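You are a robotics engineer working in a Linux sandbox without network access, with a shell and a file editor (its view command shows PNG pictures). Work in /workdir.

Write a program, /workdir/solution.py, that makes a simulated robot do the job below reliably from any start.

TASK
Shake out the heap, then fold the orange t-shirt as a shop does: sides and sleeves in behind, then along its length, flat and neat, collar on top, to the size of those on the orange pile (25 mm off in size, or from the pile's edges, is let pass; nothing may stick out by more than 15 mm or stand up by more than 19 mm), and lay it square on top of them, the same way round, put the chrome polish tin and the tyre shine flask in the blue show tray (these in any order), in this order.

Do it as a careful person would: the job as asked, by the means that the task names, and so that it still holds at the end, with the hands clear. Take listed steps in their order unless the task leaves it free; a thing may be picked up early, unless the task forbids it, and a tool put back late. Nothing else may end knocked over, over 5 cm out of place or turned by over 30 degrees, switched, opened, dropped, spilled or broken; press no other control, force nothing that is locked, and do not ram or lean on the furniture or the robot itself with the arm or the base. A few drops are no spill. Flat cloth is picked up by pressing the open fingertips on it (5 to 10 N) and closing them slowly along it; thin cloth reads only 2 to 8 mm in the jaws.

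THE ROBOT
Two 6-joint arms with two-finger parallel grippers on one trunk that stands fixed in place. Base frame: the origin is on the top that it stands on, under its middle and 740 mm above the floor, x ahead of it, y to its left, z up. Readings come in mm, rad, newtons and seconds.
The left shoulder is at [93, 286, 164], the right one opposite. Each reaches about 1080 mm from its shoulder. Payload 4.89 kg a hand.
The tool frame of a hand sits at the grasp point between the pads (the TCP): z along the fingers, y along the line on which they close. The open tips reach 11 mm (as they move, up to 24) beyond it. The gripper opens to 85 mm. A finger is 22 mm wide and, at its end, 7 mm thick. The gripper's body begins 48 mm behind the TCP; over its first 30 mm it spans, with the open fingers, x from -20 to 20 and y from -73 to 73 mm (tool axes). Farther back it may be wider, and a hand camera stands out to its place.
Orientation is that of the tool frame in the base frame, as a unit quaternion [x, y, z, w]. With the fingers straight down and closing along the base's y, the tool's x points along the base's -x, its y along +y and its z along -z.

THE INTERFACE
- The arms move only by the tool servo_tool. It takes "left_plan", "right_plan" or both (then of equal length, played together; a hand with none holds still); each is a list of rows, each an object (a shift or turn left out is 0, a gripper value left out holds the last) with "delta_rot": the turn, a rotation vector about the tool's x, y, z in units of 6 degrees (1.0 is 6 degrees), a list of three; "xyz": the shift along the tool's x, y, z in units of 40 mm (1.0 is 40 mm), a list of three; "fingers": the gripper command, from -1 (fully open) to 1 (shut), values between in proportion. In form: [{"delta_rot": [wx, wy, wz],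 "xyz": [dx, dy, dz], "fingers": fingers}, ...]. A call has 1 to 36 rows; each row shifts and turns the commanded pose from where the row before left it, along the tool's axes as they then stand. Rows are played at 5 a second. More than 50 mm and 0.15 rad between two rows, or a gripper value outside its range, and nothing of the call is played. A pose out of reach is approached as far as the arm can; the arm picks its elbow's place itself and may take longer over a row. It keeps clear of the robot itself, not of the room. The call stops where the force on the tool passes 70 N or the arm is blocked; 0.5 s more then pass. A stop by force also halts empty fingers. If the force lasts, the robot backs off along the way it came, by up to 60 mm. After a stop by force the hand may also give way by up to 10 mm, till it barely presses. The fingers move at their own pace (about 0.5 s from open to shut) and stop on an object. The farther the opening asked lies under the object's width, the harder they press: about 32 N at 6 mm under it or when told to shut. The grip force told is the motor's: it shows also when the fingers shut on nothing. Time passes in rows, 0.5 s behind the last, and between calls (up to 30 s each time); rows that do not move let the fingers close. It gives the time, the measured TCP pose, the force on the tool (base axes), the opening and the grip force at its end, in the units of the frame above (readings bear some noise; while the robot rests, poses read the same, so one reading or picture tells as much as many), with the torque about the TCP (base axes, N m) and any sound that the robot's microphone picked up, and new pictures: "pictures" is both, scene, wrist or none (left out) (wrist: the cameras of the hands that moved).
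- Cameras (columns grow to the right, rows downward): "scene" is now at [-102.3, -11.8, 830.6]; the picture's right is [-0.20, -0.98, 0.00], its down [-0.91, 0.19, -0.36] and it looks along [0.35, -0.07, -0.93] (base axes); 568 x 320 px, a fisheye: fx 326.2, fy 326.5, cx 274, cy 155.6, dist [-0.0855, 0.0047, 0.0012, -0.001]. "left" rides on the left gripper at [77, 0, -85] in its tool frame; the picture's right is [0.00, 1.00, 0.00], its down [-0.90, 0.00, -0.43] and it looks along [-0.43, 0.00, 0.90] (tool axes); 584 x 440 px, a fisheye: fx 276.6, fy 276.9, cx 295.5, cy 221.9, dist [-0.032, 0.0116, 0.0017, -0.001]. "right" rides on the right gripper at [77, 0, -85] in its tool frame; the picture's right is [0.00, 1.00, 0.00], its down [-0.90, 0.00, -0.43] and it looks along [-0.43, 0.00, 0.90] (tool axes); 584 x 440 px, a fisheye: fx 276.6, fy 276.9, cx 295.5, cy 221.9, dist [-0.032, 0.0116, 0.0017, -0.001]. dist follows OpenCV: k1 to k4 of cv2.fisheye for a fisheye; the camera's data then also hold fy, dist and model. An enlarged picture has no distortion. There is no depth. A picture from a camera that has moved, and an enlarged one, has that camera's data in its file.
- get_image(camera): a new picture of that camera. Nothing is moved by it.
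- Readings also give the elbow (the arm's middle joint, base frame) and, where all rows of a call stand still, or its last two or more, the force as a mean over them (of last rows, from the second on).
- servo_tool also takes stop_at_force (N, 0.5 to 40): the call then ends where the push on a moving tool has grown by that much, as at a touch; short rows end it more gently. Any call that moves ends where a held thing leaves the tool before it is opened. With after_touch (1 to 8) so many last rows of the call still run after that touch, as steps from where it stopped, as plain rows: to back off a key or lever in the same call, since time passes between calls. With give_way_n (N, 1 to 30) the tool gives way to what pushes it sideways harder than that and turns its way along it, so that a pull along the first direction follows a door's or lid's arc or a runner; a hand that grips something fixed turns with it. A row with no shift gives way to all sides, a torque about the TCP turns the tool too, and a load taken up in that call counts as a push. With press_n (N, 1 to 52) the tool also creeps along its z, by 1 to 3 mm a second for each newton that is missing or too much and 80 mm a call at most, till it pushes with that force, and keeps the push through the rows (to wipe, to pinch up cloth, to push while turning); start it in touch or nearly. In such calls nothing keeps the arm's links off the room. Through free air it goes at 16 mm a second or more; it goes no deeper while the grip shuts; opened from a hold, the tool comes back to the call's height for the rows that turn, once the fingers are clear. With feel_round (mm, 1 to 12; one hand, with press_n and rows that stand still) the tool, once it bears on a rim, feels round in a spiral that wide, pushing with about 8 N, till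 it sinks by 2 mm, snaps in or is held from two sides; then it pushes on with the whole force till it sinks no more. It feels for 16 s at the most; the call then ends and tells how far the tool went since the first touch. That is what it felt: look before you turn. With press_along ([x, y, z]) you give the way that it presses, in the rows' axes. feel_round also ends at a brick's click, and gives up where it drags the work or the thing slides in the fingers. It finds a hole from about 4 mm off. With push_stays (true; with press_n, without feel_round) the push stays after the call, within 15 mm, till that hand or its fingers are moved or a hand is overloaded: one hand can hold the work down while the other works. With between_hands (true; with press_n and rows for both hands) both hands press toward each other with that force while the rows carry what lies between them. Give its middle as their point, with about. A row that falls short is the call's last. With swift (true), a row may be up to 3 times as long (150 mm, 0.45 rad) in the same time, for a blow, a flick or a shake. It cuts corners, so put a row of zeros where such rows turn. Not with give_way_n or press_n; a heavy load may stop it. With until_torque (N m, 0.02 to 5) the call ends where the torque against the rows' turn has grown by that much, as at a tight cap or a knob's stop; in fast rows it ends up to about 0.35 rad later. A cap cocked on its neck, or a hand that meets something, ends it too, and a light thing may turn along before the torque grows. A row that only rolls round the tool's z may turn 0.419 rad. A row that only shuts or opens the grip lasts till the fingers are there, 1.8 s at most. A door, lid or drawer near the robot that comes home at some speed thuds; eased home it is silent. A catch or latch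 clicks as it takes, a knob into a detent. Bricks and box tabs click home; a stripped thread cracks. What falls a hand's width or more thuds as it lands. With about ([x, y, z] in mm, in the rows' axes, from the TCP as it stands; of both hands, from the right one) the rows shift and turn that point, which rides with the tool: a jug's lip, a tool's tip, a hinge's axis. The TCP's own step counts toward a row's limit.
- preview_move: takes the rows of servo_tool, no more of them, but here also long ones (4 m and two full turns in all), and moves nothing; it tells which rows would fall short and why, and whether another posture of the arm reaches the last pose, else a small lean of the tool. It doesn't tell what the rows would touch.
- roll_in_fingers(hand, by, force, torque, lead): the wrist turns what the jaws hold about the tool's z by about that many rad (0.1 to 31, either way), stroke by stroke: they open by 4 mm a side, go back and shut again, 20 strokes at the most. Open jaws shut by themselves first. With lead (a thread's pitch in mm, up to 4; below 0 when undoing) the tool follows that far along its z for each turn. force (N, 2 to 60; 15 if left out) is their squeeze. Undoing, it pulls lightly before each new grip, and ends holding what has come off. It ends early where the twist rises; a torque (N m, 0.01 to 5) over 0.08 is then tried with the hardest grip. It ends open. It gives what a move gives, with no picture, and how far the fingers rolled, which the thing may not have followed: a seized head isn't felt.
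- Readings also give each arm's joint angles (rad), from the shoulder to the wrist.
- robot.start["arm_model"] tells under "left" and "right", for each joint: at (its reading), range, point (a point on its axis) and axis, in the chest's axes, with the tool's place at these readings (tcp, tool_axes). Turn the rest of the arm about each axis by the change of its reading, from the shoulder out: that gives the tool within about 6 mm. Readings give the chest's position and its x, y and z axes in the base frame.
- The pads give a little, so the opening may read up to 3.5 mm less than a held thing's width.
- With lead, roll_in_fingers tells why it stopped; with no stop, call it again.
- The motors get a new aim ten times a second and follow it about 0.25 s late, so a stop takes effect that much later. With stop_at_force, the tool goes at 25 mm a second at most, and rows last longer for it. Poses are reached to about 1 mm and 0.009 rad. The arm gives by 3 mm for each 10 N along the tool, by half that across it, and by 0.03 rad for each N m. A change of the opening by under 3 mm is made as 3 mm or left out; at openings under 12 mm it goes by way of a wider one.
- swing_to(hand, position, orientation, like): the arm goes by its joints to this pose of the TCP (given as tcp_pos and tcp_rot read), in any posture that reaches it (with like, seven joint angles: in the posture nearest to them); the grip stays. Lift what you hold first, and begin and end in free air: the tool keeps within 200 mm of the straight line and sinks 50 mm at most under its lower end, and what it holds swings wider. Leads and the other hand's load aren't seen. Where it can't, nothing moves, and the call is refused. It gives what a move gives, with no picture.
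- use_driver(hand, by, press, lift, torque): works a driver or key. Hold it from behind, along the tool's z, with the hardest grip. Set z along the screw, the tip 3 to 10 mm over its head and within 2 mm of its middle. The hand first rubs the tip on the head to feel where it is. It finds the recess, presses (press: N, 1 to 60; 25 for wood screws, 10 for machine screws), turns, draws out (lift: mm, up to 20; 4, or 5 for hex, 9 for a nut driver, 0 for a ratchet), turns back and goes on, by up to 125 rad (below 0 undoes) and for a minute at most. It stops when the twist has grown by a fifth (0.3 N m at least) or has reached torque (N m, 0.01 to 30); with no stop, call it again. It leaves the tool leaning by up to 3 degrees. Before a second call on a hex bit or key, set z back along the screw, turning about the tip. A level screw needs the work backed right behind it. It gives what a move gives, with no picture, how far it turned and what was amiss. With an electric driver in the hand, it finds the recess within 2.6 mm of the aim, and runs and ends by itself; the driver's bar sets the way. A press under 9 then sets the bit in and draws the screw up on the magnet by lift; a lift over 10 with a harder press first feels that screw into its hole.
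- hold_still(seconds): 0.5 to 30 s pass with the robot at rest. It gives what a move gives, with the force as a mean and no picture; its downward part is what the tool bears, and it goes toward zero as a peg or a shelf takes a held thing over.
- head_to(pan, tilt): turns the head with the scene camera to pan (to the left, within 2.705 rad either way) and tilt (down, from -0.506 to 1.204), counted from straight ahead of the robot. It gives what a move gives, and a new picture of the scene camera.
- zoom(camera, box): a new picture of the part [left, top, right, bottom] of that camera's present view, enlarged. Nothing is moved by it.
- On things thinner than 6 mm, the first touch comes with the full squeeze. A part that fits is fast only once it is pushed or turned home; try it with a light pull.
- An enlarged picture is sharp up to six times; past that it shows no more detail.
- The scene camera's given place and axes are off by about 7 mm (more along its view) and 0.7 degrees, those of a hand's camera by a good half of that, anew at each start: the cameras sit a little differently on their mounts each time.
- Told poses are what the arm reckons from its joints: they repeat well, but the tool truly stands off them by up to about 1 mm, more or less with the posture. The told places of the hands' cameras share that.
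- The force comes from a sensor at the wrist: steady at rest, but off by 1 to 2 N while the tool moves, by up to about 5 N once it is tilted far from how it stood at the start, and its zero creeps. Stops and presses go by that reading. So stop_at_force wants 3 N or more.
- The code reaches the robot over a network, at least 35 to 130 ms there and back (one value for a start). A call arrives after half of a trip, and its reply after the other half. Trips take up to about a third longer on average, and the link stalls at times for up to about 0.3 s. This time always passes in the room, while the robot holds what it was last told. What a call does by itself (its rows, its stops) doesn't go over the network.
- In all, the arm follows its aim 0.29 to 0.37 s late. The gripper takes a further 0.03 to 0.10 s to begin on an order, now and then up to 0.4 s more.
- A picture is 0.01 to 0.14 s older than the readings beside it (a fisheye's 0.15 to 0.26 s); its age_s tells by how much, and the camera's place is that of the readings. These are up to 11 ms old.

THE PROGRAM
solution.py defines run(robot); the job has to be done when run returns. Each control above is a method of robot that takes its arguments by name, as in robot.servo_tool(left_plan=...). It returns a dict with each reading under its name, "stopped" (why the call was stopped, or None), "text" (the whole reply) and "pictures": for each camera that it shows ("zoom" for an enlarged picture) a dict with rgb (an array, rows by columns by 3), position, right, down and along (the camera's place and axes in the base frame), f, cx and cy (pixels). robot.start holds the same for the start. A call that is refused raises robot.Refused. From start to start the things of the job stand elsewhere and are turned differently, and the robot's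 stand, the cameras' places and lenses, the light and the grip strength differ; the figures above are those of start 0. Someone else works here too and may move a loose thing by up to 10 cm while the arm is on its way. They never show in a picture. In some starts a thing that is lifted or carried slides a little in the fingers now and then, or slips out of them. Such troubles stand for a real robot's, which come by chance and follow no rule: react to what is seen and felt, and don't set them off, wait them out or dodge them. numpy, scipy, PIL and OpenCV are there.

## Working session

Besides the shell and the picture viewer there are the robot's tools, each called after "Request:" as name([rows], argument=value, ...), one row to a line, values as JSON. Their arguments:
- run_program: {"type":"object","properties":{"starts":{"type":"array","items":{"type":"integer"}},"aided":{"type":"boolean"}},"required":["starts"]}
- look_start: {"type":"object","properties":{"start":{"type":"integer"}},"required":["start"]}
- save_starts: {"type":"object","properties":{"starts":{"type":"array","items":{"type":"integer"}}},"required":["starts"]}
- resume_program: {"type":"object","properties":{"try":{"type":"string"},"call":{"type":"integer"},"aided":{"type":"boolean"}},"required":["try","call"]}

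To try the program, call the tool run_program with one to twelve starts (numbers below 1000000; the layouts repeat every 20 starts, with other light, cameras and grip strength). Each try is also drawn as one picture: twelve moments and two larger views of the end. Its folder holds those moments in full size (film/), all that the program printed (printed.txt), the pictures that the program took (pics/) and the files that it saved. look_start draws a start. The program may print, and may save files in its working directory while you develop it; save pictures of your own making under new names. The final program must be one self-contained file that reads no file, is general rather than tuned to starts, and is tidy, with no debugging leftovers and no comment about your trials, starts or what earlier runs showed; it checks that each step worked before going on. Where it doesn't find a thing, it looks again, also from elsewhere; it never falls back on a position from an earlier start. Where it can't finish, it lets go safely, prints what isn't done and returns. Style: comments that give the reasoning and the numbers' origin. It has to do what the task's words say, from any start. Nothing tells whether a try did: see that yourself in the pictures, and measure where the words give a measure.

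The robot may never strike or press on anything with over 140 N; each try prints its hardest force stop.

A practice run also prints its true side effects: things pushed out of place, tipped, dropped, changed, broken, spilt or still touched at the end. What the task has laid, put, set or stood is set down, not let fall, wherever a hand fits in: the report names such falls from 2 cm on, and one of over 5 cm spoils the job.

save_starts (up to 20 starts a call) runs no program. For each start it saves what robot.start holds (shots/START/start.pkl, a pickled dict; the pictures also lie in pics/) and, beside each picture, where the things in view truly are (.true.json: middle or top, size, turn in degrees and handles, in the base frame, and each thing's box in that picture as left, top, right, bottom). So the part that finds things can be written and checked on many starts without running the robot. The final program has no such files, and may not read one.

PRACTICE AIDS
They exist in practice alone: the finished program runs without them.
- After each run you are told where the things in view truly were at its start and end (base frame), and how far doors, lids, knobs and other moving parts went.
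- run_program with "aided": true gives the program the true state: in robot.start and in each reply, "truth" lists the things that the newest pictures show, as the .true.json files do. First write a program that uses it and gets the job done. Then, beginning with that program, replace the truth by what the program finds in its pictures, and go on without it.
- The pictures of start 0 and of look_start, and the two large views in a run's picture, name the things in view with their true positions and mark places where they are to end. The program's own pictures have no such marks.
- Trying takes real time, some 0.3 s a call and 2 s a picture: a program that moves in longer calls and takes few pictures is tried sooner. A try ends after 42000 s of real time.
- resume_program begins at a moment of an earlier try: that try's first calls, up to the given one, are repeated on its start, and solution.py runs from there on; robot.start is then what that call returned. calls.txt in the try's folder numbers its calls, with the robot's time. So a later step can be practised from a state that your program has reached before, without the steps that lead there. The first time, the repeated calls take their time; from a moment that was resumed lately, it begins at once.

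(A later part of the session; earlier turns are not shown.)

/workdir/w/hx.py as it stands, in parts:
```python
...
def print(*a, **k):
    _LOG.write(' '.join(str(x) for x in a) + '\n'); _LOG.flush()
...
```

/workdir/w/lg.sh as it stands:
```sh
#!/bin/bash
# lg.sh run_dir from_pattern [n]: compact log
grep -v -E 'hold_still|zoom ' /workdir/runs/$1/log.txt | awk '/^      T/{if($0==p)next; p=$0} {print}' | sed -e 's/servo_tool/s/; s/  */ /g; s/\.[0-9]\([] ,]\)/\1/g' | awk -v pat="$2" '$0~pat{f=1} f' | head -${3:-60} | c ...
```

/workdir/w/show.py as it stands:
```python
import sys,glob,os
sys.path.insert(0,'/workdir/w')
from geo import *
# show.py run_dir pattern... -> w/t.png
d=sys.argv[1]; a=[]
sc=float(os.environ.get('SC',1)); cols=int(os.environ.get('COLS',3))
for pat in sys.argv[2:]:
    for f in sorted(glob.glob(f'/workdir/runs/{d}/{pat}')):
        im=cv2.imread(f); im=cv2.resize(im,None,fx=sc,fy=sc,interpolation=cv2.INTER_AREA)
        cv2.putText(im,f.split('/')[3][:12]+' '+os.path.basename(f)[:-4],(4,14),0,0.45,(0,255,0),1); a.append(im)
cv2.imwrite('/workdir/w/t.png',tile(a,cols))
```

View /workdir/w/t1.png

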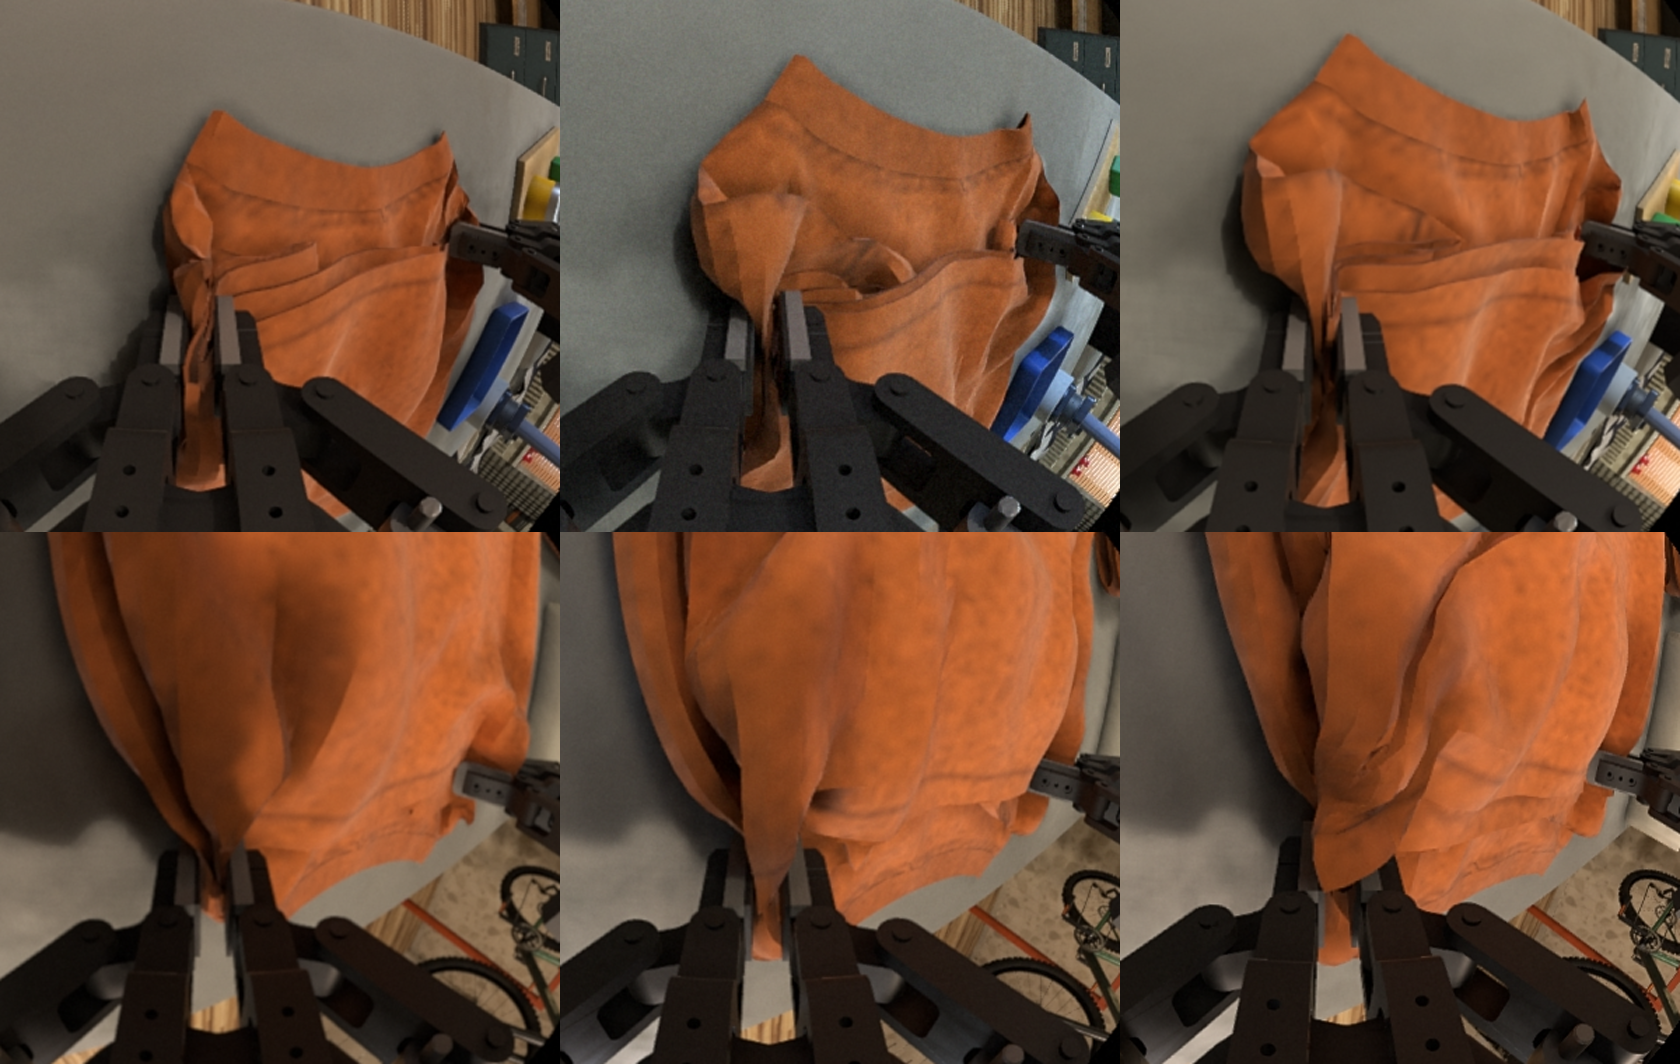

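View /workdir/w/t2.png

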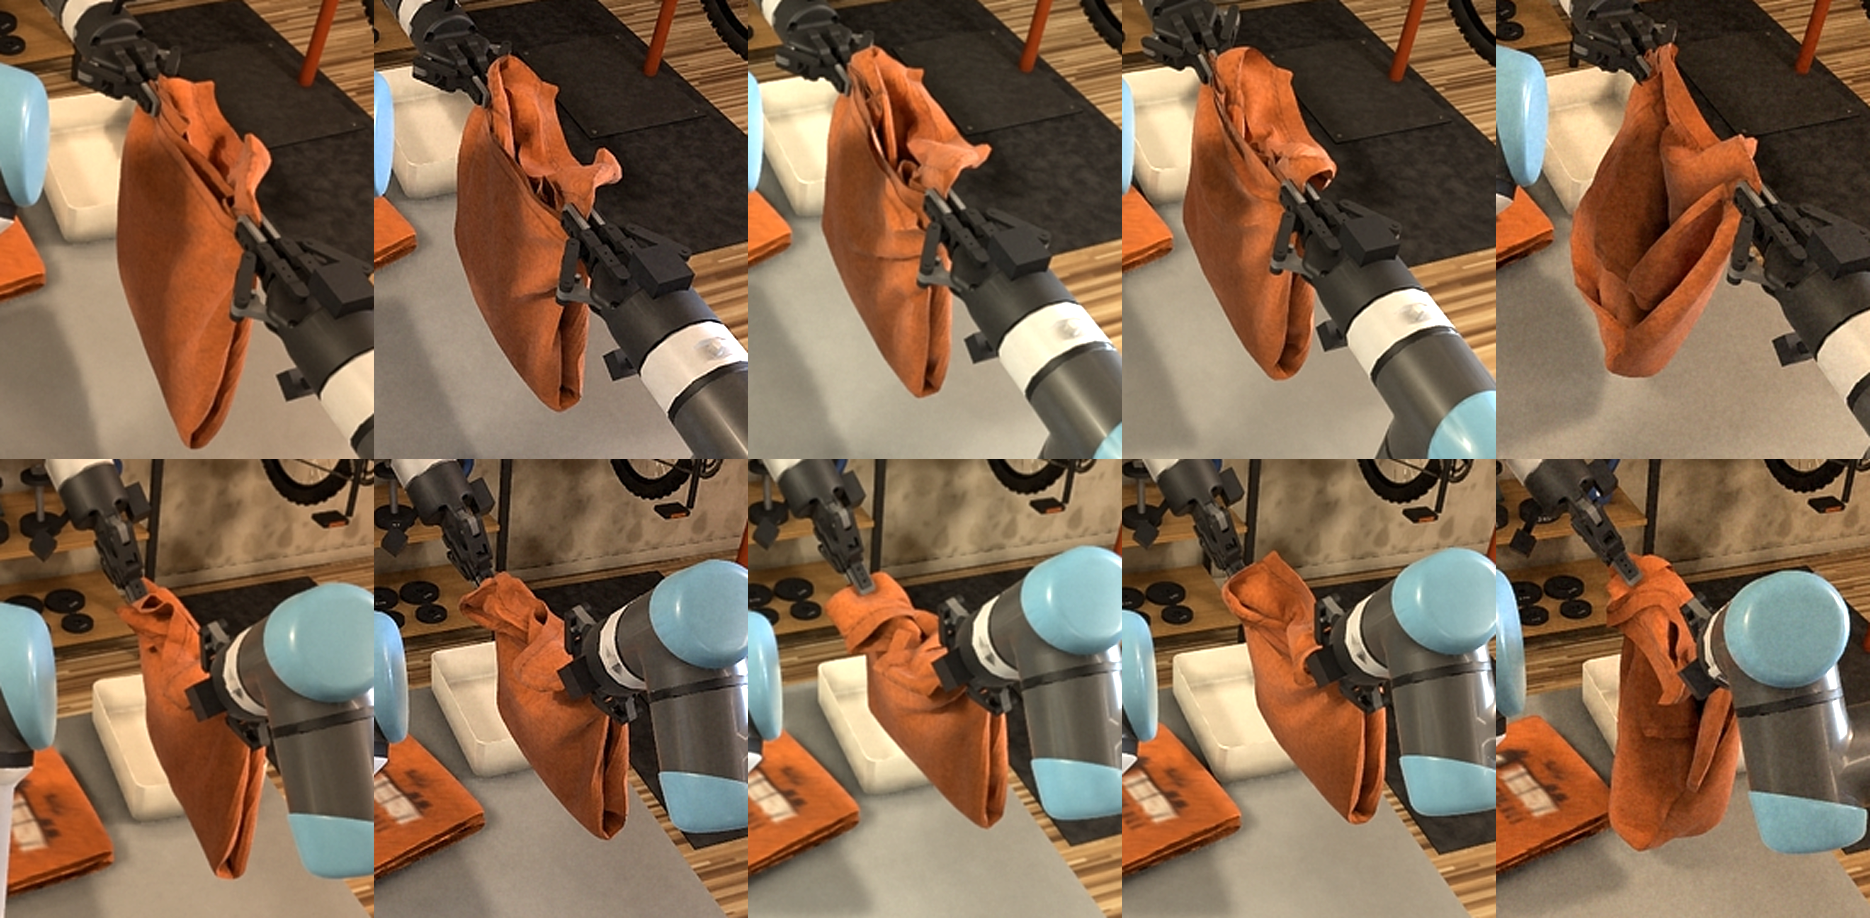

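```bash
cd /workdir; SC=1 COLS=3 python3 w/show.py '013_*' 's_03*'; cp w/t.png w/t1.png; for s in 1 7 9 10 16 3; do bash w/lg.sh 013_start$s '== lay_face_down' 16 | grep -v "^==" | tail -12; echo; done
```

```text
 30 s 2 wall 18 t=56 | L [568 49 2] y-121 l0 w45 g0 F[-1. -0 3] | R [ 398 -442 1] y90 l0 w45 g0 F[ 0 -0 1] 
 T [[396, -464, 15], [440, -107, 2], [593, -257, 30], [358, 55, 1]] [718, 5, 20] 0.41 65.0
 31 s 5 wall 105 t=60 | L [568 49 1] y-121 l0 w3 g21 F[-1 0 15] | R [ 400 -443. 0] y89 l0 w4 g21 F[-0 -0 4] 
 T [[399, -465, 12], [440, -107, 2], [607, -255, 29], [383, 62, 1]] [698, 23, 25] 0 63.0
 -> far_fold_site ([ 710. -461.], [0. 1.])
 32 s 18 wall 121 t=64 | L [319 142 382] y-90 l28 w3 g21 F[1 1 0] | R [ 345 -459 456] y89 l0 w4 g22 F[ 0 0 -0] 
 T [[344, -482, 468], [349, -459, 31], [233, 64, 2], [318, 25, 223]] [323, 173, 258] 0.14 483.0
 T [[344, -482, 468], [350, -459, 31], [233, 64, 2], [312, 25, 223]] [323, 173, 258] 0.14 483.0
 34 s 23 wall 143 t=70 | L [710 160 59] y-89 l0 w39 g0 F[ 0 -0 -0] | R [ 646 -444 64] y89 l2 w40 g0 F[ 0 0 -0] 
 T [[631, -455, 20], [334, -442, 6], [276, 97, 2], [553, 48, 9]] [586, 210, 2] 0.78 36.0
 35 s 7 wall 34 t=73 | L [ 458 -127 620] y0 l0 w85 g0 F[ 0 0 -0] | R [ 60 -481 390] y45 l0 w84 g0 F[0 0 0] 
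 -> find_shirt Blob(Box([ 495 -117] 1.1deg 481x693) area 270954 fill 0.81)

 30 s 2 wall 8 t=55 | L [596 60 2] y-118 l0 w45 g0 F[-1 -0 4] | R [ 460 -440 1] y89 l0 w44 g0 F[ 0 -0. 0] 
 T [[453, -461, 15], [461, -127, 1], [658, -260, 29], [386, 57, 1]] [751, 16, 10] 0.41 63.0
 31 s 5 wall 163 t=61 | L [597 60 2] y-118 l0 w3 g36 F[-1 0 6] | R [ 459 -440 0] y89 l0 w5 g24 F[-1 0 4] 
 T [[457, -462, 16], [460, -128, 2], [667, -257, 29], [409, 62, 1]] [738, 29, 13] 0.39 63.0
 -> far_fold_site ([ 730. -458.], [0. 1.])
 32 s 19 wall 138 t=66 | L [340 142. 383] y-90 l29 w3 g36 F[ 0 0 -0] | R [ 364 -465 456] y90 l0 w5 g24 F[-0 1 -0] 
 T [[363, -488, 472], [352, -479, 51], [290, 33, 1], [339, 22, 226]] [349, 172, 251] 0.14 480.0
 T [[363, -488, 472], [356, -481, 51], [290, 33, 1], [333, 22, 227]] [349, 171, 251] 0.13 480.0
 34 s 23 wall 153 t=72 | L [731 166 60] y-89 l0 w40 g0 F[ 0 0 -0] | R [ 666 -444 63] y89 l6 w40 g0 F[ 0 0 -0] 
 T [[655, -454, 8], [390, -461, 3], [314, 64, 1], [573, 47, 8]] [602, 202, 2] 0.74 38.0
 35 s 7 wall 4 t=75 | L [ 457 -127 620. ] y0 l0 w85 g0 F[ 0 0 -0] | R [ 59. -479 387] y45 l0 w85 g0 F[ 0 0 -0] 
 -> find_shirt Blob(Box([ 516 -119] 0.0deg 475x690) area 257906 fill 0.79)

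 31 s 2 wall 19 t=59 | L [576 48 2] y-120 l0 w45 g0 F[-1 0 6] | R [ 437 -453 1] y90 l0 w45 g0 F[-0 -0 2] 
 T [[433, -462, 17], [450, -134, 2], [666, -262, 46], [367, 54, 1]] [733, 6, 19] 0.41 66.0
 32 s 5 wall 88 t=61 | L [576 48 2] y-120 l0 w3 g22 F[ 1 -0 6] | R [ 438 -453 1] y89 l0 w3 g26 F[ 1 -0 4. ] 
 T [[436, -463, 22], [450, -134, 2], [679, -259, 41], [391, 59, 1]] [713, 23, 22] 0 66.0
 -> far_fold_site ([ 730. -461.], [0. 1.])
 33 s 18 wall 125 t=66 | L [341 143 383] y-90 l29 w3 g23 F[-0. -1. -1.] | R [ 382 -459 456. ] y89 l0 w3 g25 F[-0 0 -0] 
 T [[380, -469, 476], [390, -462, 36], [260, 56, 1], [325, 28, 224]] [334, 170, 260] 0.15 486.0
 T [[380, -469, 476], [392, -462, 36], [260, 56, 1], [321, 27, 225]] [334, 170, 260] 0.15 486.0
 35 s 21 wall 147 t=71 | L [729. 160 58] y-89 l0 w39 g0 F[-0 0 -0] | R [ 679 -450 65. ] y89 l8 w39 g0 F[ 0 -0 -0] 
 T [[667, -455, 23], [380, -454, 4], [282, 74, 1], [573, 42, 5]] [599, 204, 2] 0.77 37.0
 36 s 7 wall 13 t=74 | L [ 461 -128 620] y0 l0 w85 g0 F[ 0 0 -0] | R [ 58 -478 386] y45 l0 w84 g0 F[ 0 -0. 0] 
 -> find_shirt Blob(Box([ 509 -122] 0.8deg 483x689) area 266332 fill 0.80)

 30 s 2 wall 6 t=52 | L [555 58 2] y-112 l0 w45 g0 F[-0 -0 4] | R [ 356. -442 1. ] y90 l0 w45 g0 F[-0 0 0] 
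 31 s 5 wall 314 t=63 | L [556. 58 2] y-111 l0 w4 g10 F[ 0 -0 5] | R [ 356 -443 0] y89 l0 w4 g3 F[ 0 -0 4] 
 T [[355, -465, 14], [439, -100, 2], [530, -254, 30], [368, 43, 1]] [635, 20, 17] 0.37 74.0
 -> far_fold_site ([ 650. -466], [0. 1.])
 32 s 18 wall 113 t=67 | L [259. 145 382] y-90 l22 w4 g10 F[ 0 -1 -0] | R [ 286 -467 456] y89 l0 w3 g29 F[-0 1 -1] 
 T [[286, -489, 470], [266, -475, 35], [166, 30, 1], [261, 19, 236]] [255, 179, 245] 0.13 488.0
 T [[286, -489, 470], [267, -475, 35], [166, 30, 1], [255, 19, 236]] [256, 180, 245] 0.13 488.0
 34 s 22 wall 151 t=73 | L [651 157 60] y-89 l0 w40 g0 F[ 0 -0. -0] | R [ 586. -451 64. ] y90 l0 w40 g0 F[-0 -0 -0] 
 T [[571, -456, 29], [286, -465, 2], [180, 53, 1], [491, 42, 7]] [516, 199, 2] 0.78 40.0
 35 s 7 wall 62 t=76 | L [ 461 -130 620] y0 l0 w85 g0 F[-0 0 0. ] | R [ 59 -478 390] y45 l0 w85 g0 F[-0 0 -0] 
 -> find_shirt Blob(Box([ 417 -124] 0.2deg 506x679) area 268188 fill 0.78)
print None collar [array([516. , 214]), array([0., 1.])] chosen fold_side

 31 s 2 wall 17 t=59 | L [566 59 2] y-116 l0 w45 g0 F[-0 0 3] | R [ 376 -433 1] y89 l0 w45 g0 F[0 0 2] 
 T [[373, -454, 13], [448, -107, 1], [583, -258, 31], [360, 53, 1]] [697, 12, 27] 0.39 64.0
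 32 s 5 wall 89 t=62 | L [567 59 2] y-116 l0 w4 g26 F[-0 0 7] | R [ 377 -432 2] y90 l0 w4 g27 F[-0 0 5] 
 T [[376, -454, 19], [448, -107, 2], [590, -257, 31], [374, 66, 1]] [685, 25, 29] 0.38 63.0
 -> far_fold_site ([ 680. -455.], [0. 1.])
 33 s 18 wall 125 t=67 | L [292 143 384] y-89 l26 w4 g26 F[-0 -1 0] | R [ 316 -470 455] y90 l0 w4 g26 F[ 0 1 -0] 
 T [[315, -492, 472], [310, -473, 29], [199, 45, 1], [287, 16, 236]] [284, 176, 258] 0.14 476.0
 T [[315, -492, 472], [315, -474, 29], [199, 45, 1], [281, 16, 236]] [284, 176, 258] 0.13 476.0
 35 s 22 wall 155 t=72 | L [680. 176 59] y-90 l0 w40 g0 F[-0 0 -0] | R [ 616 -442. 63] y89 l0 w40 g0 F[0 0 0. ] 
 T [[595, -451, 20], [323, -450, 8], [211, 72, 1], [530, 48, 8]] [550, 215, 2] 0.77 31.0
 36 s 7 wall 55 t=75 | L [ 460. -128 620] y0 l0 w85 g0 F[-0 0 0] | R [ 58 -478 387] y44 l0 w85 g0 F[0 0 0] 
 -> find_shirt Blob(Box([ 442 -109] -0.6deg 510x682) area 264980 fill 0.76)

 30 s 2 wall 17 t=57 | L [606 86 2] y-111 l0 w45 g0 F[-0 1 5] | R [ 471 -335 1] y89 l0 w45 g0 F[-0 1 0. ] 
 T [[479, -358, 2], [473, -69, 2], [683, -147, 68], [409, 45, 1]] [759, 56, 2] 0.37 74.0
 31 s 5 wall 230 t=65 | L [606 86 2] y-111 l0 w3 g42 F[ 0 -0 5] | R [ 471 -334 0] y90 l0 w4 g41 F[-0 1 3] 
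 T [[470, -359, 16], [473, -67, 2], [684, -144, 67], [424, 54, 1]] [744, 65, 2] 0.35 74.0
 -> far_fold_site ([ 730. -406.], [0. 1.])
 32 s 19 wall 146 t=69 | L [339 142 382] y-90 l28 w3 g41 F[ 1 -1 0. ] | R [ 365 -461. 456] y90 l0 w4 g41 F[ 0 1 -0] 
 T [[365, -485, 472], [368, -472, 35], [263, 64, 2], [303, 10, 247]] [354, 171, 259] 0.13 483.0
 T [[365, -485, 472], [364, -472, 35], [263, 64, 2], [299, 9, 248]] [353, 172, 259] 0.12 483.0
 34 s 23 wall 178 t=75 | L [728 217 58. ] y-89 l0 w39 g0 F[ 0 0 -0] | R [ 667 -392 63] y89 l5 w40 g0 F[-0 0 -0] 
 T [[639, -405, 13], [392, -413, 3], [276, 95, 2], [585, 86, 6]] [607, 252, 2] 0.72 33.0
 35 s 7 wall 10 t=79 | L [ 460 -130. 620] y0 l0 w84 g0 F[0 0 0] | R [ 60 -480 390] y45 l0 w85 g0 F[-0 1 -0] 
 -> find_shirt Blob(Box([503 -61] -0.4deg 477x666) area 245740 fill 0.77)
```

View /workdir/w/t1.png

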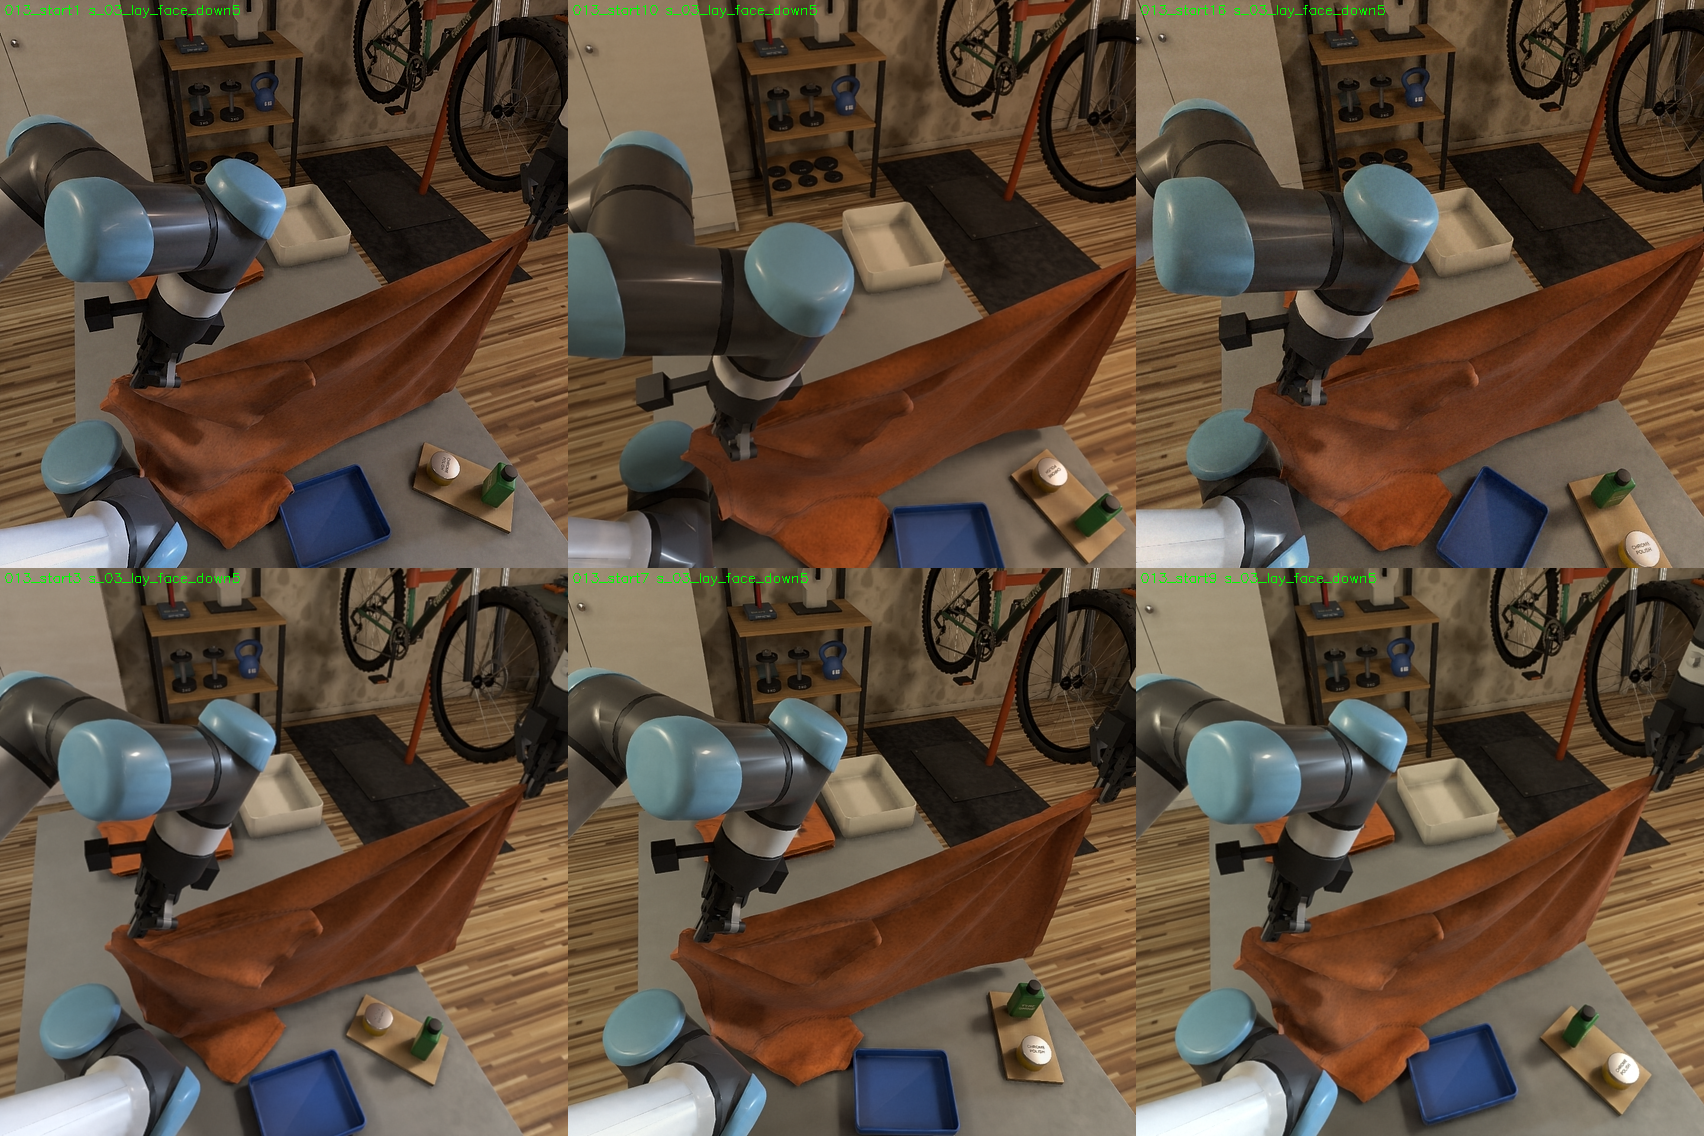

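```bash
cd /workdir; cat w/ov.py | head -30; cat > w/pr.py <<'E'
import sys,glob,cv2,numpy as np,re
# far/near edge profiles from the saved overview maps
for f in sorted(glob.glob('/workdir/runs/'+sys.argv[1])):
    log=open(f.rsplit('/',1)[0]+'/log.txt').read(); e=float(re.search(r'edges (\S+)',log).group(1)); site=re.findall(r'far_fold_site \(\[\s*(\S+)\s+(\S+?)\s*\]',log)[-1]
    im=cv2.imread(f)[::-1,::-1].transpose(1,0,2); m=(im[...,1]==255)&(im[...,0]==0)&(im[...,2]==0); v,u=np.nonzero(m); u=90+1.5*u; v=e+2+1.5*v
    vs=np.linspace(v.min()+15,v.min()+590,9); su=float(site[0])
    print(f.split('/')[3],'far',[int(u[np.abs(v-x)<2].max()-su) for x in vs],'near',[int(u[np.abs(v-x)<2].min()-su) for x in vs])
E
python3 w/pr.py '013_*/v_02*'; python3 w/pr.py '013_*/v_03*'; for s in 1 7 9 10 16 3; do bash w/lg.sh 013_start$s '== fold_hem' 400 | grep -B4 -A3 -E "w3[456] g0" | grep -v "^ ->\|^==" | head -8; echo; done
```

```text
# offline: rebuild Blobs from saved v_*.png maps and classify them
import sys,glob,re,numpy as np,cv2
exec(open('/workdir/w/rv.py').read())
class M(Map):
    def __init__(s,f,low):
        im=cv2.imread(f)[::-1,::-1].transpose(1,0,2); s.line=(im==(0,255,0)).all(-1)
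        im=cv2.inpaint(np.ascontiguousarray(im),np.uint8(s.line),2,cv2.INPAINT_TELEA)
        s.rgb=(im[:,:,::-1]+.5)/140; s.cell=1.5; s.low=vec(*low); s.z=8
        s.places=np.stack(np.meshgrid(low[0]+1.5*np.arange(im.shape[1]),low[1]+1.5*np.arange(im.shape[0])),-1)
        s.seen=s.rgb.sum(-1)>0.05; s.green,s.blue=s.rgb[...,1]/s.rgb[...,0],s.rgb[...,2]/s.rgb[...,0]
def blob_of(f):
    run=f.split('/')[-2]; sh,re_,le=info(run); m=M(f,(90,re_+2))
    cs,_=cv2.findContours(np.uint8(m.line),cv2.RETR_EXTERNAL,cv2.CHAIN_APPROX_NONE)
    return Blob(m,max(cs,key=cv2.contourArea))
if __name__=='__main__':
    class J(Job):
        def __init__(s): pass
    ims=[]
    for f in sorted(sum((glob.glob('/workdir/runs/'+p) for p in sys.argv[1:]),[])):
        b=blob_of(f); a,*args=J().next_action(b); c=b.collar()
        print(f[14:],a.__name__,int(b.area),'print',b.print_middle(),'collar',c,[x for x in args if isinstance(x,np.ndarray)])
        pts=[(x,(255,0,0)) for x in args if isinstance(x,np.ndarray) and norm(x)>2]+([(c[0],(255,255,255))] if c else [])
        ims.append(draw(b.map,pts,[b.outline[::3]],100,f[14:]+' '+a.__name__))
    import os
    cv2.imwrite('/workdir/w/t.png',cv2.resize(tile(ims,int(os.environ.get('COLS',3))),None,fx=float(os.environ.get('SC',.8)),fy=float(os.environ.get('SC',.8)),interpolation=cv2.INTER_AREA))
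013_start1 far [-8, 4, 14, 22, 25, 25, 22, 22, 20] near [-330, -378, -380, -378, -378, -377, -443, -453, -423]
013_start10 far [-6, 10, 16, 20, 19, 19, 16, 16, 17] near [-359, -363, -366, -368, -371, -375, -462, -479, -395]
013_start16 far [-5, 1, 5, 7, 10, 14, 17, 19, 17] near [-357, -362, -365, -368, -371, -374, -456, -480, -399]
013_start3 far [5, 9, 11, 11, 8, 5, 9, 9, 14] near [-349, -350, -353, -352, -350, -391, -451, -424, -334]
013_start7 far [6, 14, 21, 21, 23, 23, 21, 20, 23] near [-338, -343, -349, -349, -352, -355, -445, -440, -385]
013_start9 far [-2, 9, 15, 21, 21, 18, 15, 14, 17] near [-352, -359, -365, -368, -373, -376, -442, -461, -410]
013_start1 far [-15, -3, 8, 17, 22, 20, 17, 14, 13] near [-270, -269, -269, -267, -267, -266, -261, -260, -255]
013_start10 far [-18, -2, 5, 11, 11, 11, 10, 8, 5] near [-278, -276, -273, -275, -276, -273, -273, -273, -269]
013_start16 far [-15, -9, -5, 0, 8, 16, 19, 17, 14] near [-293, -291, -285, -282, -276, -272, -267, -261, -254]
013_start3 far [-7, 2, 5, 8, 6, 5, 8, 9, 12] near [-272, -278, -289, -293, -292, -289, -283, -275, -272]
013_start7 far [-8, 2, 11, 15, 20, 20, 20, 18, 18] near [-265, -269, -268, -266, -265, -262, -262, -262, -259]
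013_start9 far [-14, -2, 5, 11, 14, 12, 9, 8, 8] near [-278, -277, -274, -275, -272, -271, -268, -266, -263]
 T [[615, -445, 16], [541, -443, 21], [564, 61, 14], [544, 45, 5]] [578, 206, 2] 0.52 41.0
 56 s 7 wall 85 t=109 | L [ 663 -662. 164] y178 l21 w3 g21 F[-0 -0 -0] | R [ 472. -660 163] y-1 l15 w3 g17 F[ 1 1 -0] 
 T [[605, -668, 177], [535, -657, 175], [560, -232, 15], [540, -246, 5]] [574, -83, 2] 0.46 187.0
 T [[605, -668, 177], [535, -657, 175], [560, -232, 15], [540, -246, 5]] [574, -83, 2] 0.47 186.0
 58 s 19 wall 139 t=113 | L [ 682. -137 93] y178 l29 w34 g0 F[-0 -0 0] | R [ 487 -128. 96] y-1 l29 w35 g0 F[ 1 0 -0] 
 T [[635, -126, 7], [511, -141, 10], [561, -230, 14], [540, -245, 5]] [574, -83, 2] 0.28 48.0
 59 s 11 wall 3 t=117 | L [ 460 -130. 620. ] y0 l0 w85 g0 F[-0 0 -0] | R [ 60 -478 389] y45 l0 w85 g0 F[ 0 0 -0] 

 T [[633, -445, 17], [511, -448, 23], [598, 43, 32], [569, 41, 5]] [594, 197, 2] 0.52 57.0
 56 s 8 wall 73 t=111 | L [ 686 -662 162] y178 l23 w3 g36 F[-0 -0 -0] | R [ 494 -671 161] y-1 l14 w4 g6 F[-0. -0 -0] 
 T [[624, -660, 171], [508, -666, 182], [611, -235, 30], [576, -247, 5]] [602, -91, 2] 0.48 184.0
 T [[624, -660, 171], [508, -666, 182], [611, -235, 29], [576, -247, 5]] [602, -91, 2] 0.48 184.0
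 58 s 19 wall 145 t=116 | L [ 701 -149 94] y178 l29 w35 g0 F[-0. -1. -0] | R [ 509 -130 92] y-1 l29 w34 g0 F[-0 -1 1] 
 T [[642, -154, 8], [534, -134, 13], [611, -229, 19], [576, -247, 5]] [602, -91, 2] 0 49.0
 59 s 11 wall 9 t=119 | L [ 460 -130 620] y0 l0 w85 g0 F[-0 0 -0] | R [ 60 -479 390] y45 l0 w85 g0 F[ 0 -0 -0] 

 56 s 7 wall 237 t=107 | L [ 688 -429 4] y178 l27 w4 g7 F[ 0 -1 3] | R [ 494 -435 3. ] y-1 l26 w3 g33 F[ 0 -0 3. ] 
 T [[651, -448, 25], [530, -445, 22], [605, 54, 35], [564, 37, 5]] [591, 199, 2] 0.52 53.0
 57 s 8 wall 90 t=110 | L [ 685 -664 163] y178 l23 w3 g6 F[-0 -0 0] | R [ 489 -671 163] y-1 l15 w3 g33 F[-0. -0 -0] 
 T [[640, -651, 181], [529, -668, 181], [603, -223, 37], [559, -240, 5]] [585, -77, 2] 0.49 184.0
 59 s 19 wall 137 t=115 | L [ 695 -134 95] y178 l27 w35 g0 F[-0 -0 0. ] | R [ 501. -120 96] y-1 l26 w35 g0 F[ 0 -0 -1] 
 T [[660, -130, 6], [535, -124, 11], [604, -214, 26], [559, -240, 5]] [585, -77, 2] 0.29 48.0
 60 s 11 wall 8 t=119 | L [ 461 -129 620] y0 l0 w84 g0 F[0 0 0. ] | R [ 61 -477 393. ] y45 l0 w85 g0 F[-0. -0 -0] 

 T [[550, -450, 32], [453, -464, 20], [571, 40, 30], [482, 36, 5]] [503, 193, 2] 0.53 40.0
 56 s 7 wall 68 t=116 | L [ 604 -669 163. ] y178 l18 w4 g29 F[ 0. 1 -0] | R [ 410 -676 164] y0 l14 w3 g30 F[-1 0 -0] 
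 T [[535, -649, 172], [454, -676, 191], [576, -252, 30], [485, -256, 5]] [508, -100, 2] 0.47 191.0
 T [[535, -649, 173], [454, -675, 191], [576, -252, 30], [485, -256, 5]] [508, -100, 2] 0.47 191.0
 58 s 19 wall 142 t=121 | L [ 615 -151 94] y179 l30 w35 g0 F[-0 1 -0] | R [ 417 -137 93] y0 l31 w35 g0 F[-0 0 -0] 
 T [[564, -166, 6], [461, -127, 7], [576, -249, 26], [485, -256, 5]] [508, -99, 2] 0.29 43.0
 59 s 11 wall 5 t=125 | L [ 458 -130 619] y0 l0 w84 g0 F[ 0 0 -0] | R [ 61 -481 389] y45 l0 w84 g0 F[-0 0 -0] 

 T [[600, -429, 36], [456, -445, 24], [600, 44, 32], [525, 45, 6]] [544, 211, 2] 0.53 36.0
 57 s 7 wall 78 t=106 | L [ 609 -651 162] y176 l16 w4 g33 F[-1 0 -0] | R [ 411 -661 164] y-3 l15 w3 g35 F[ 0. 0 -0] 
 T [[585, -642, 191], [442, -657, 189], [583, -245, 32], [508, -246, 6]] [528, -79, 2] 0.48 191.0
 T [[585, -642, 191], [443, -658, 189], [583, -245, 32], [508, -246, 6]] [528, -79, 2] 0.48 191.0
 59 s 19 wall 144 t=111 | L [ 644. -148 92] y176 l25 w35 g0 F[-1 0 0] | R [ 448 -111 95] y-3 l25 w35 g0 F[-0 0 -1. ] 
 T [[619, -128, 8], [475, -99, 9], [585, -239, 27], [508, -244, 5]] [528, -79, 2] 0.29 56.0
 60 s 11 wall 10 t=114 | L [ 459 -129. 619] y0 l0 w85 g0 F[-1 0 0] | R [ 57 -478. 389] y44 l0 w85 g0 F[ 0 0 -0] 

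 T [[624, -346, 18], [498, -335, 15], [602, 132, 26], [585, 135, 5]] [606, 298, 2] 0.55 33.0
 64 s 7 wall 67 t=129 | L [ 686 -564 163] y178 l14 w3 g41 F[-0 0 0. ] | R [ 481 -564 163] y0 l15 w5 g5 F[-0 1 -0] 
 T [[611, -569, 165], [495, -560, 173], [601, -151, 26], [583, -151, 5]] [606, 13, 2] 0.51 179.0
 T [[611, -567, 166], [495, -560, 173], [601, -151, 26], [583, -151, 5]] [606, 13, 2] 0.51 179.0
 66 s 19 wall 133 t=134 | L [693 -41 91. ] y179 l9 w35 g0 F[-0 0. -0] | R [488. -34 92] y0 l9 w35 g0 F[-0 1. -0] 
 T [[661, -56, 6], [501, -41, 13], [601, -148, 25], [583, -149, 5]] [606, 13, 2] 0.31 49.0
 67 s 11 wall 11 t=137 | L [ 458 -129 619] y0 l0 w85 g0 F[0 0 0] | R [ 59 -480 389] y44 l0 w85 g0 F[-0 1 -0] 
```

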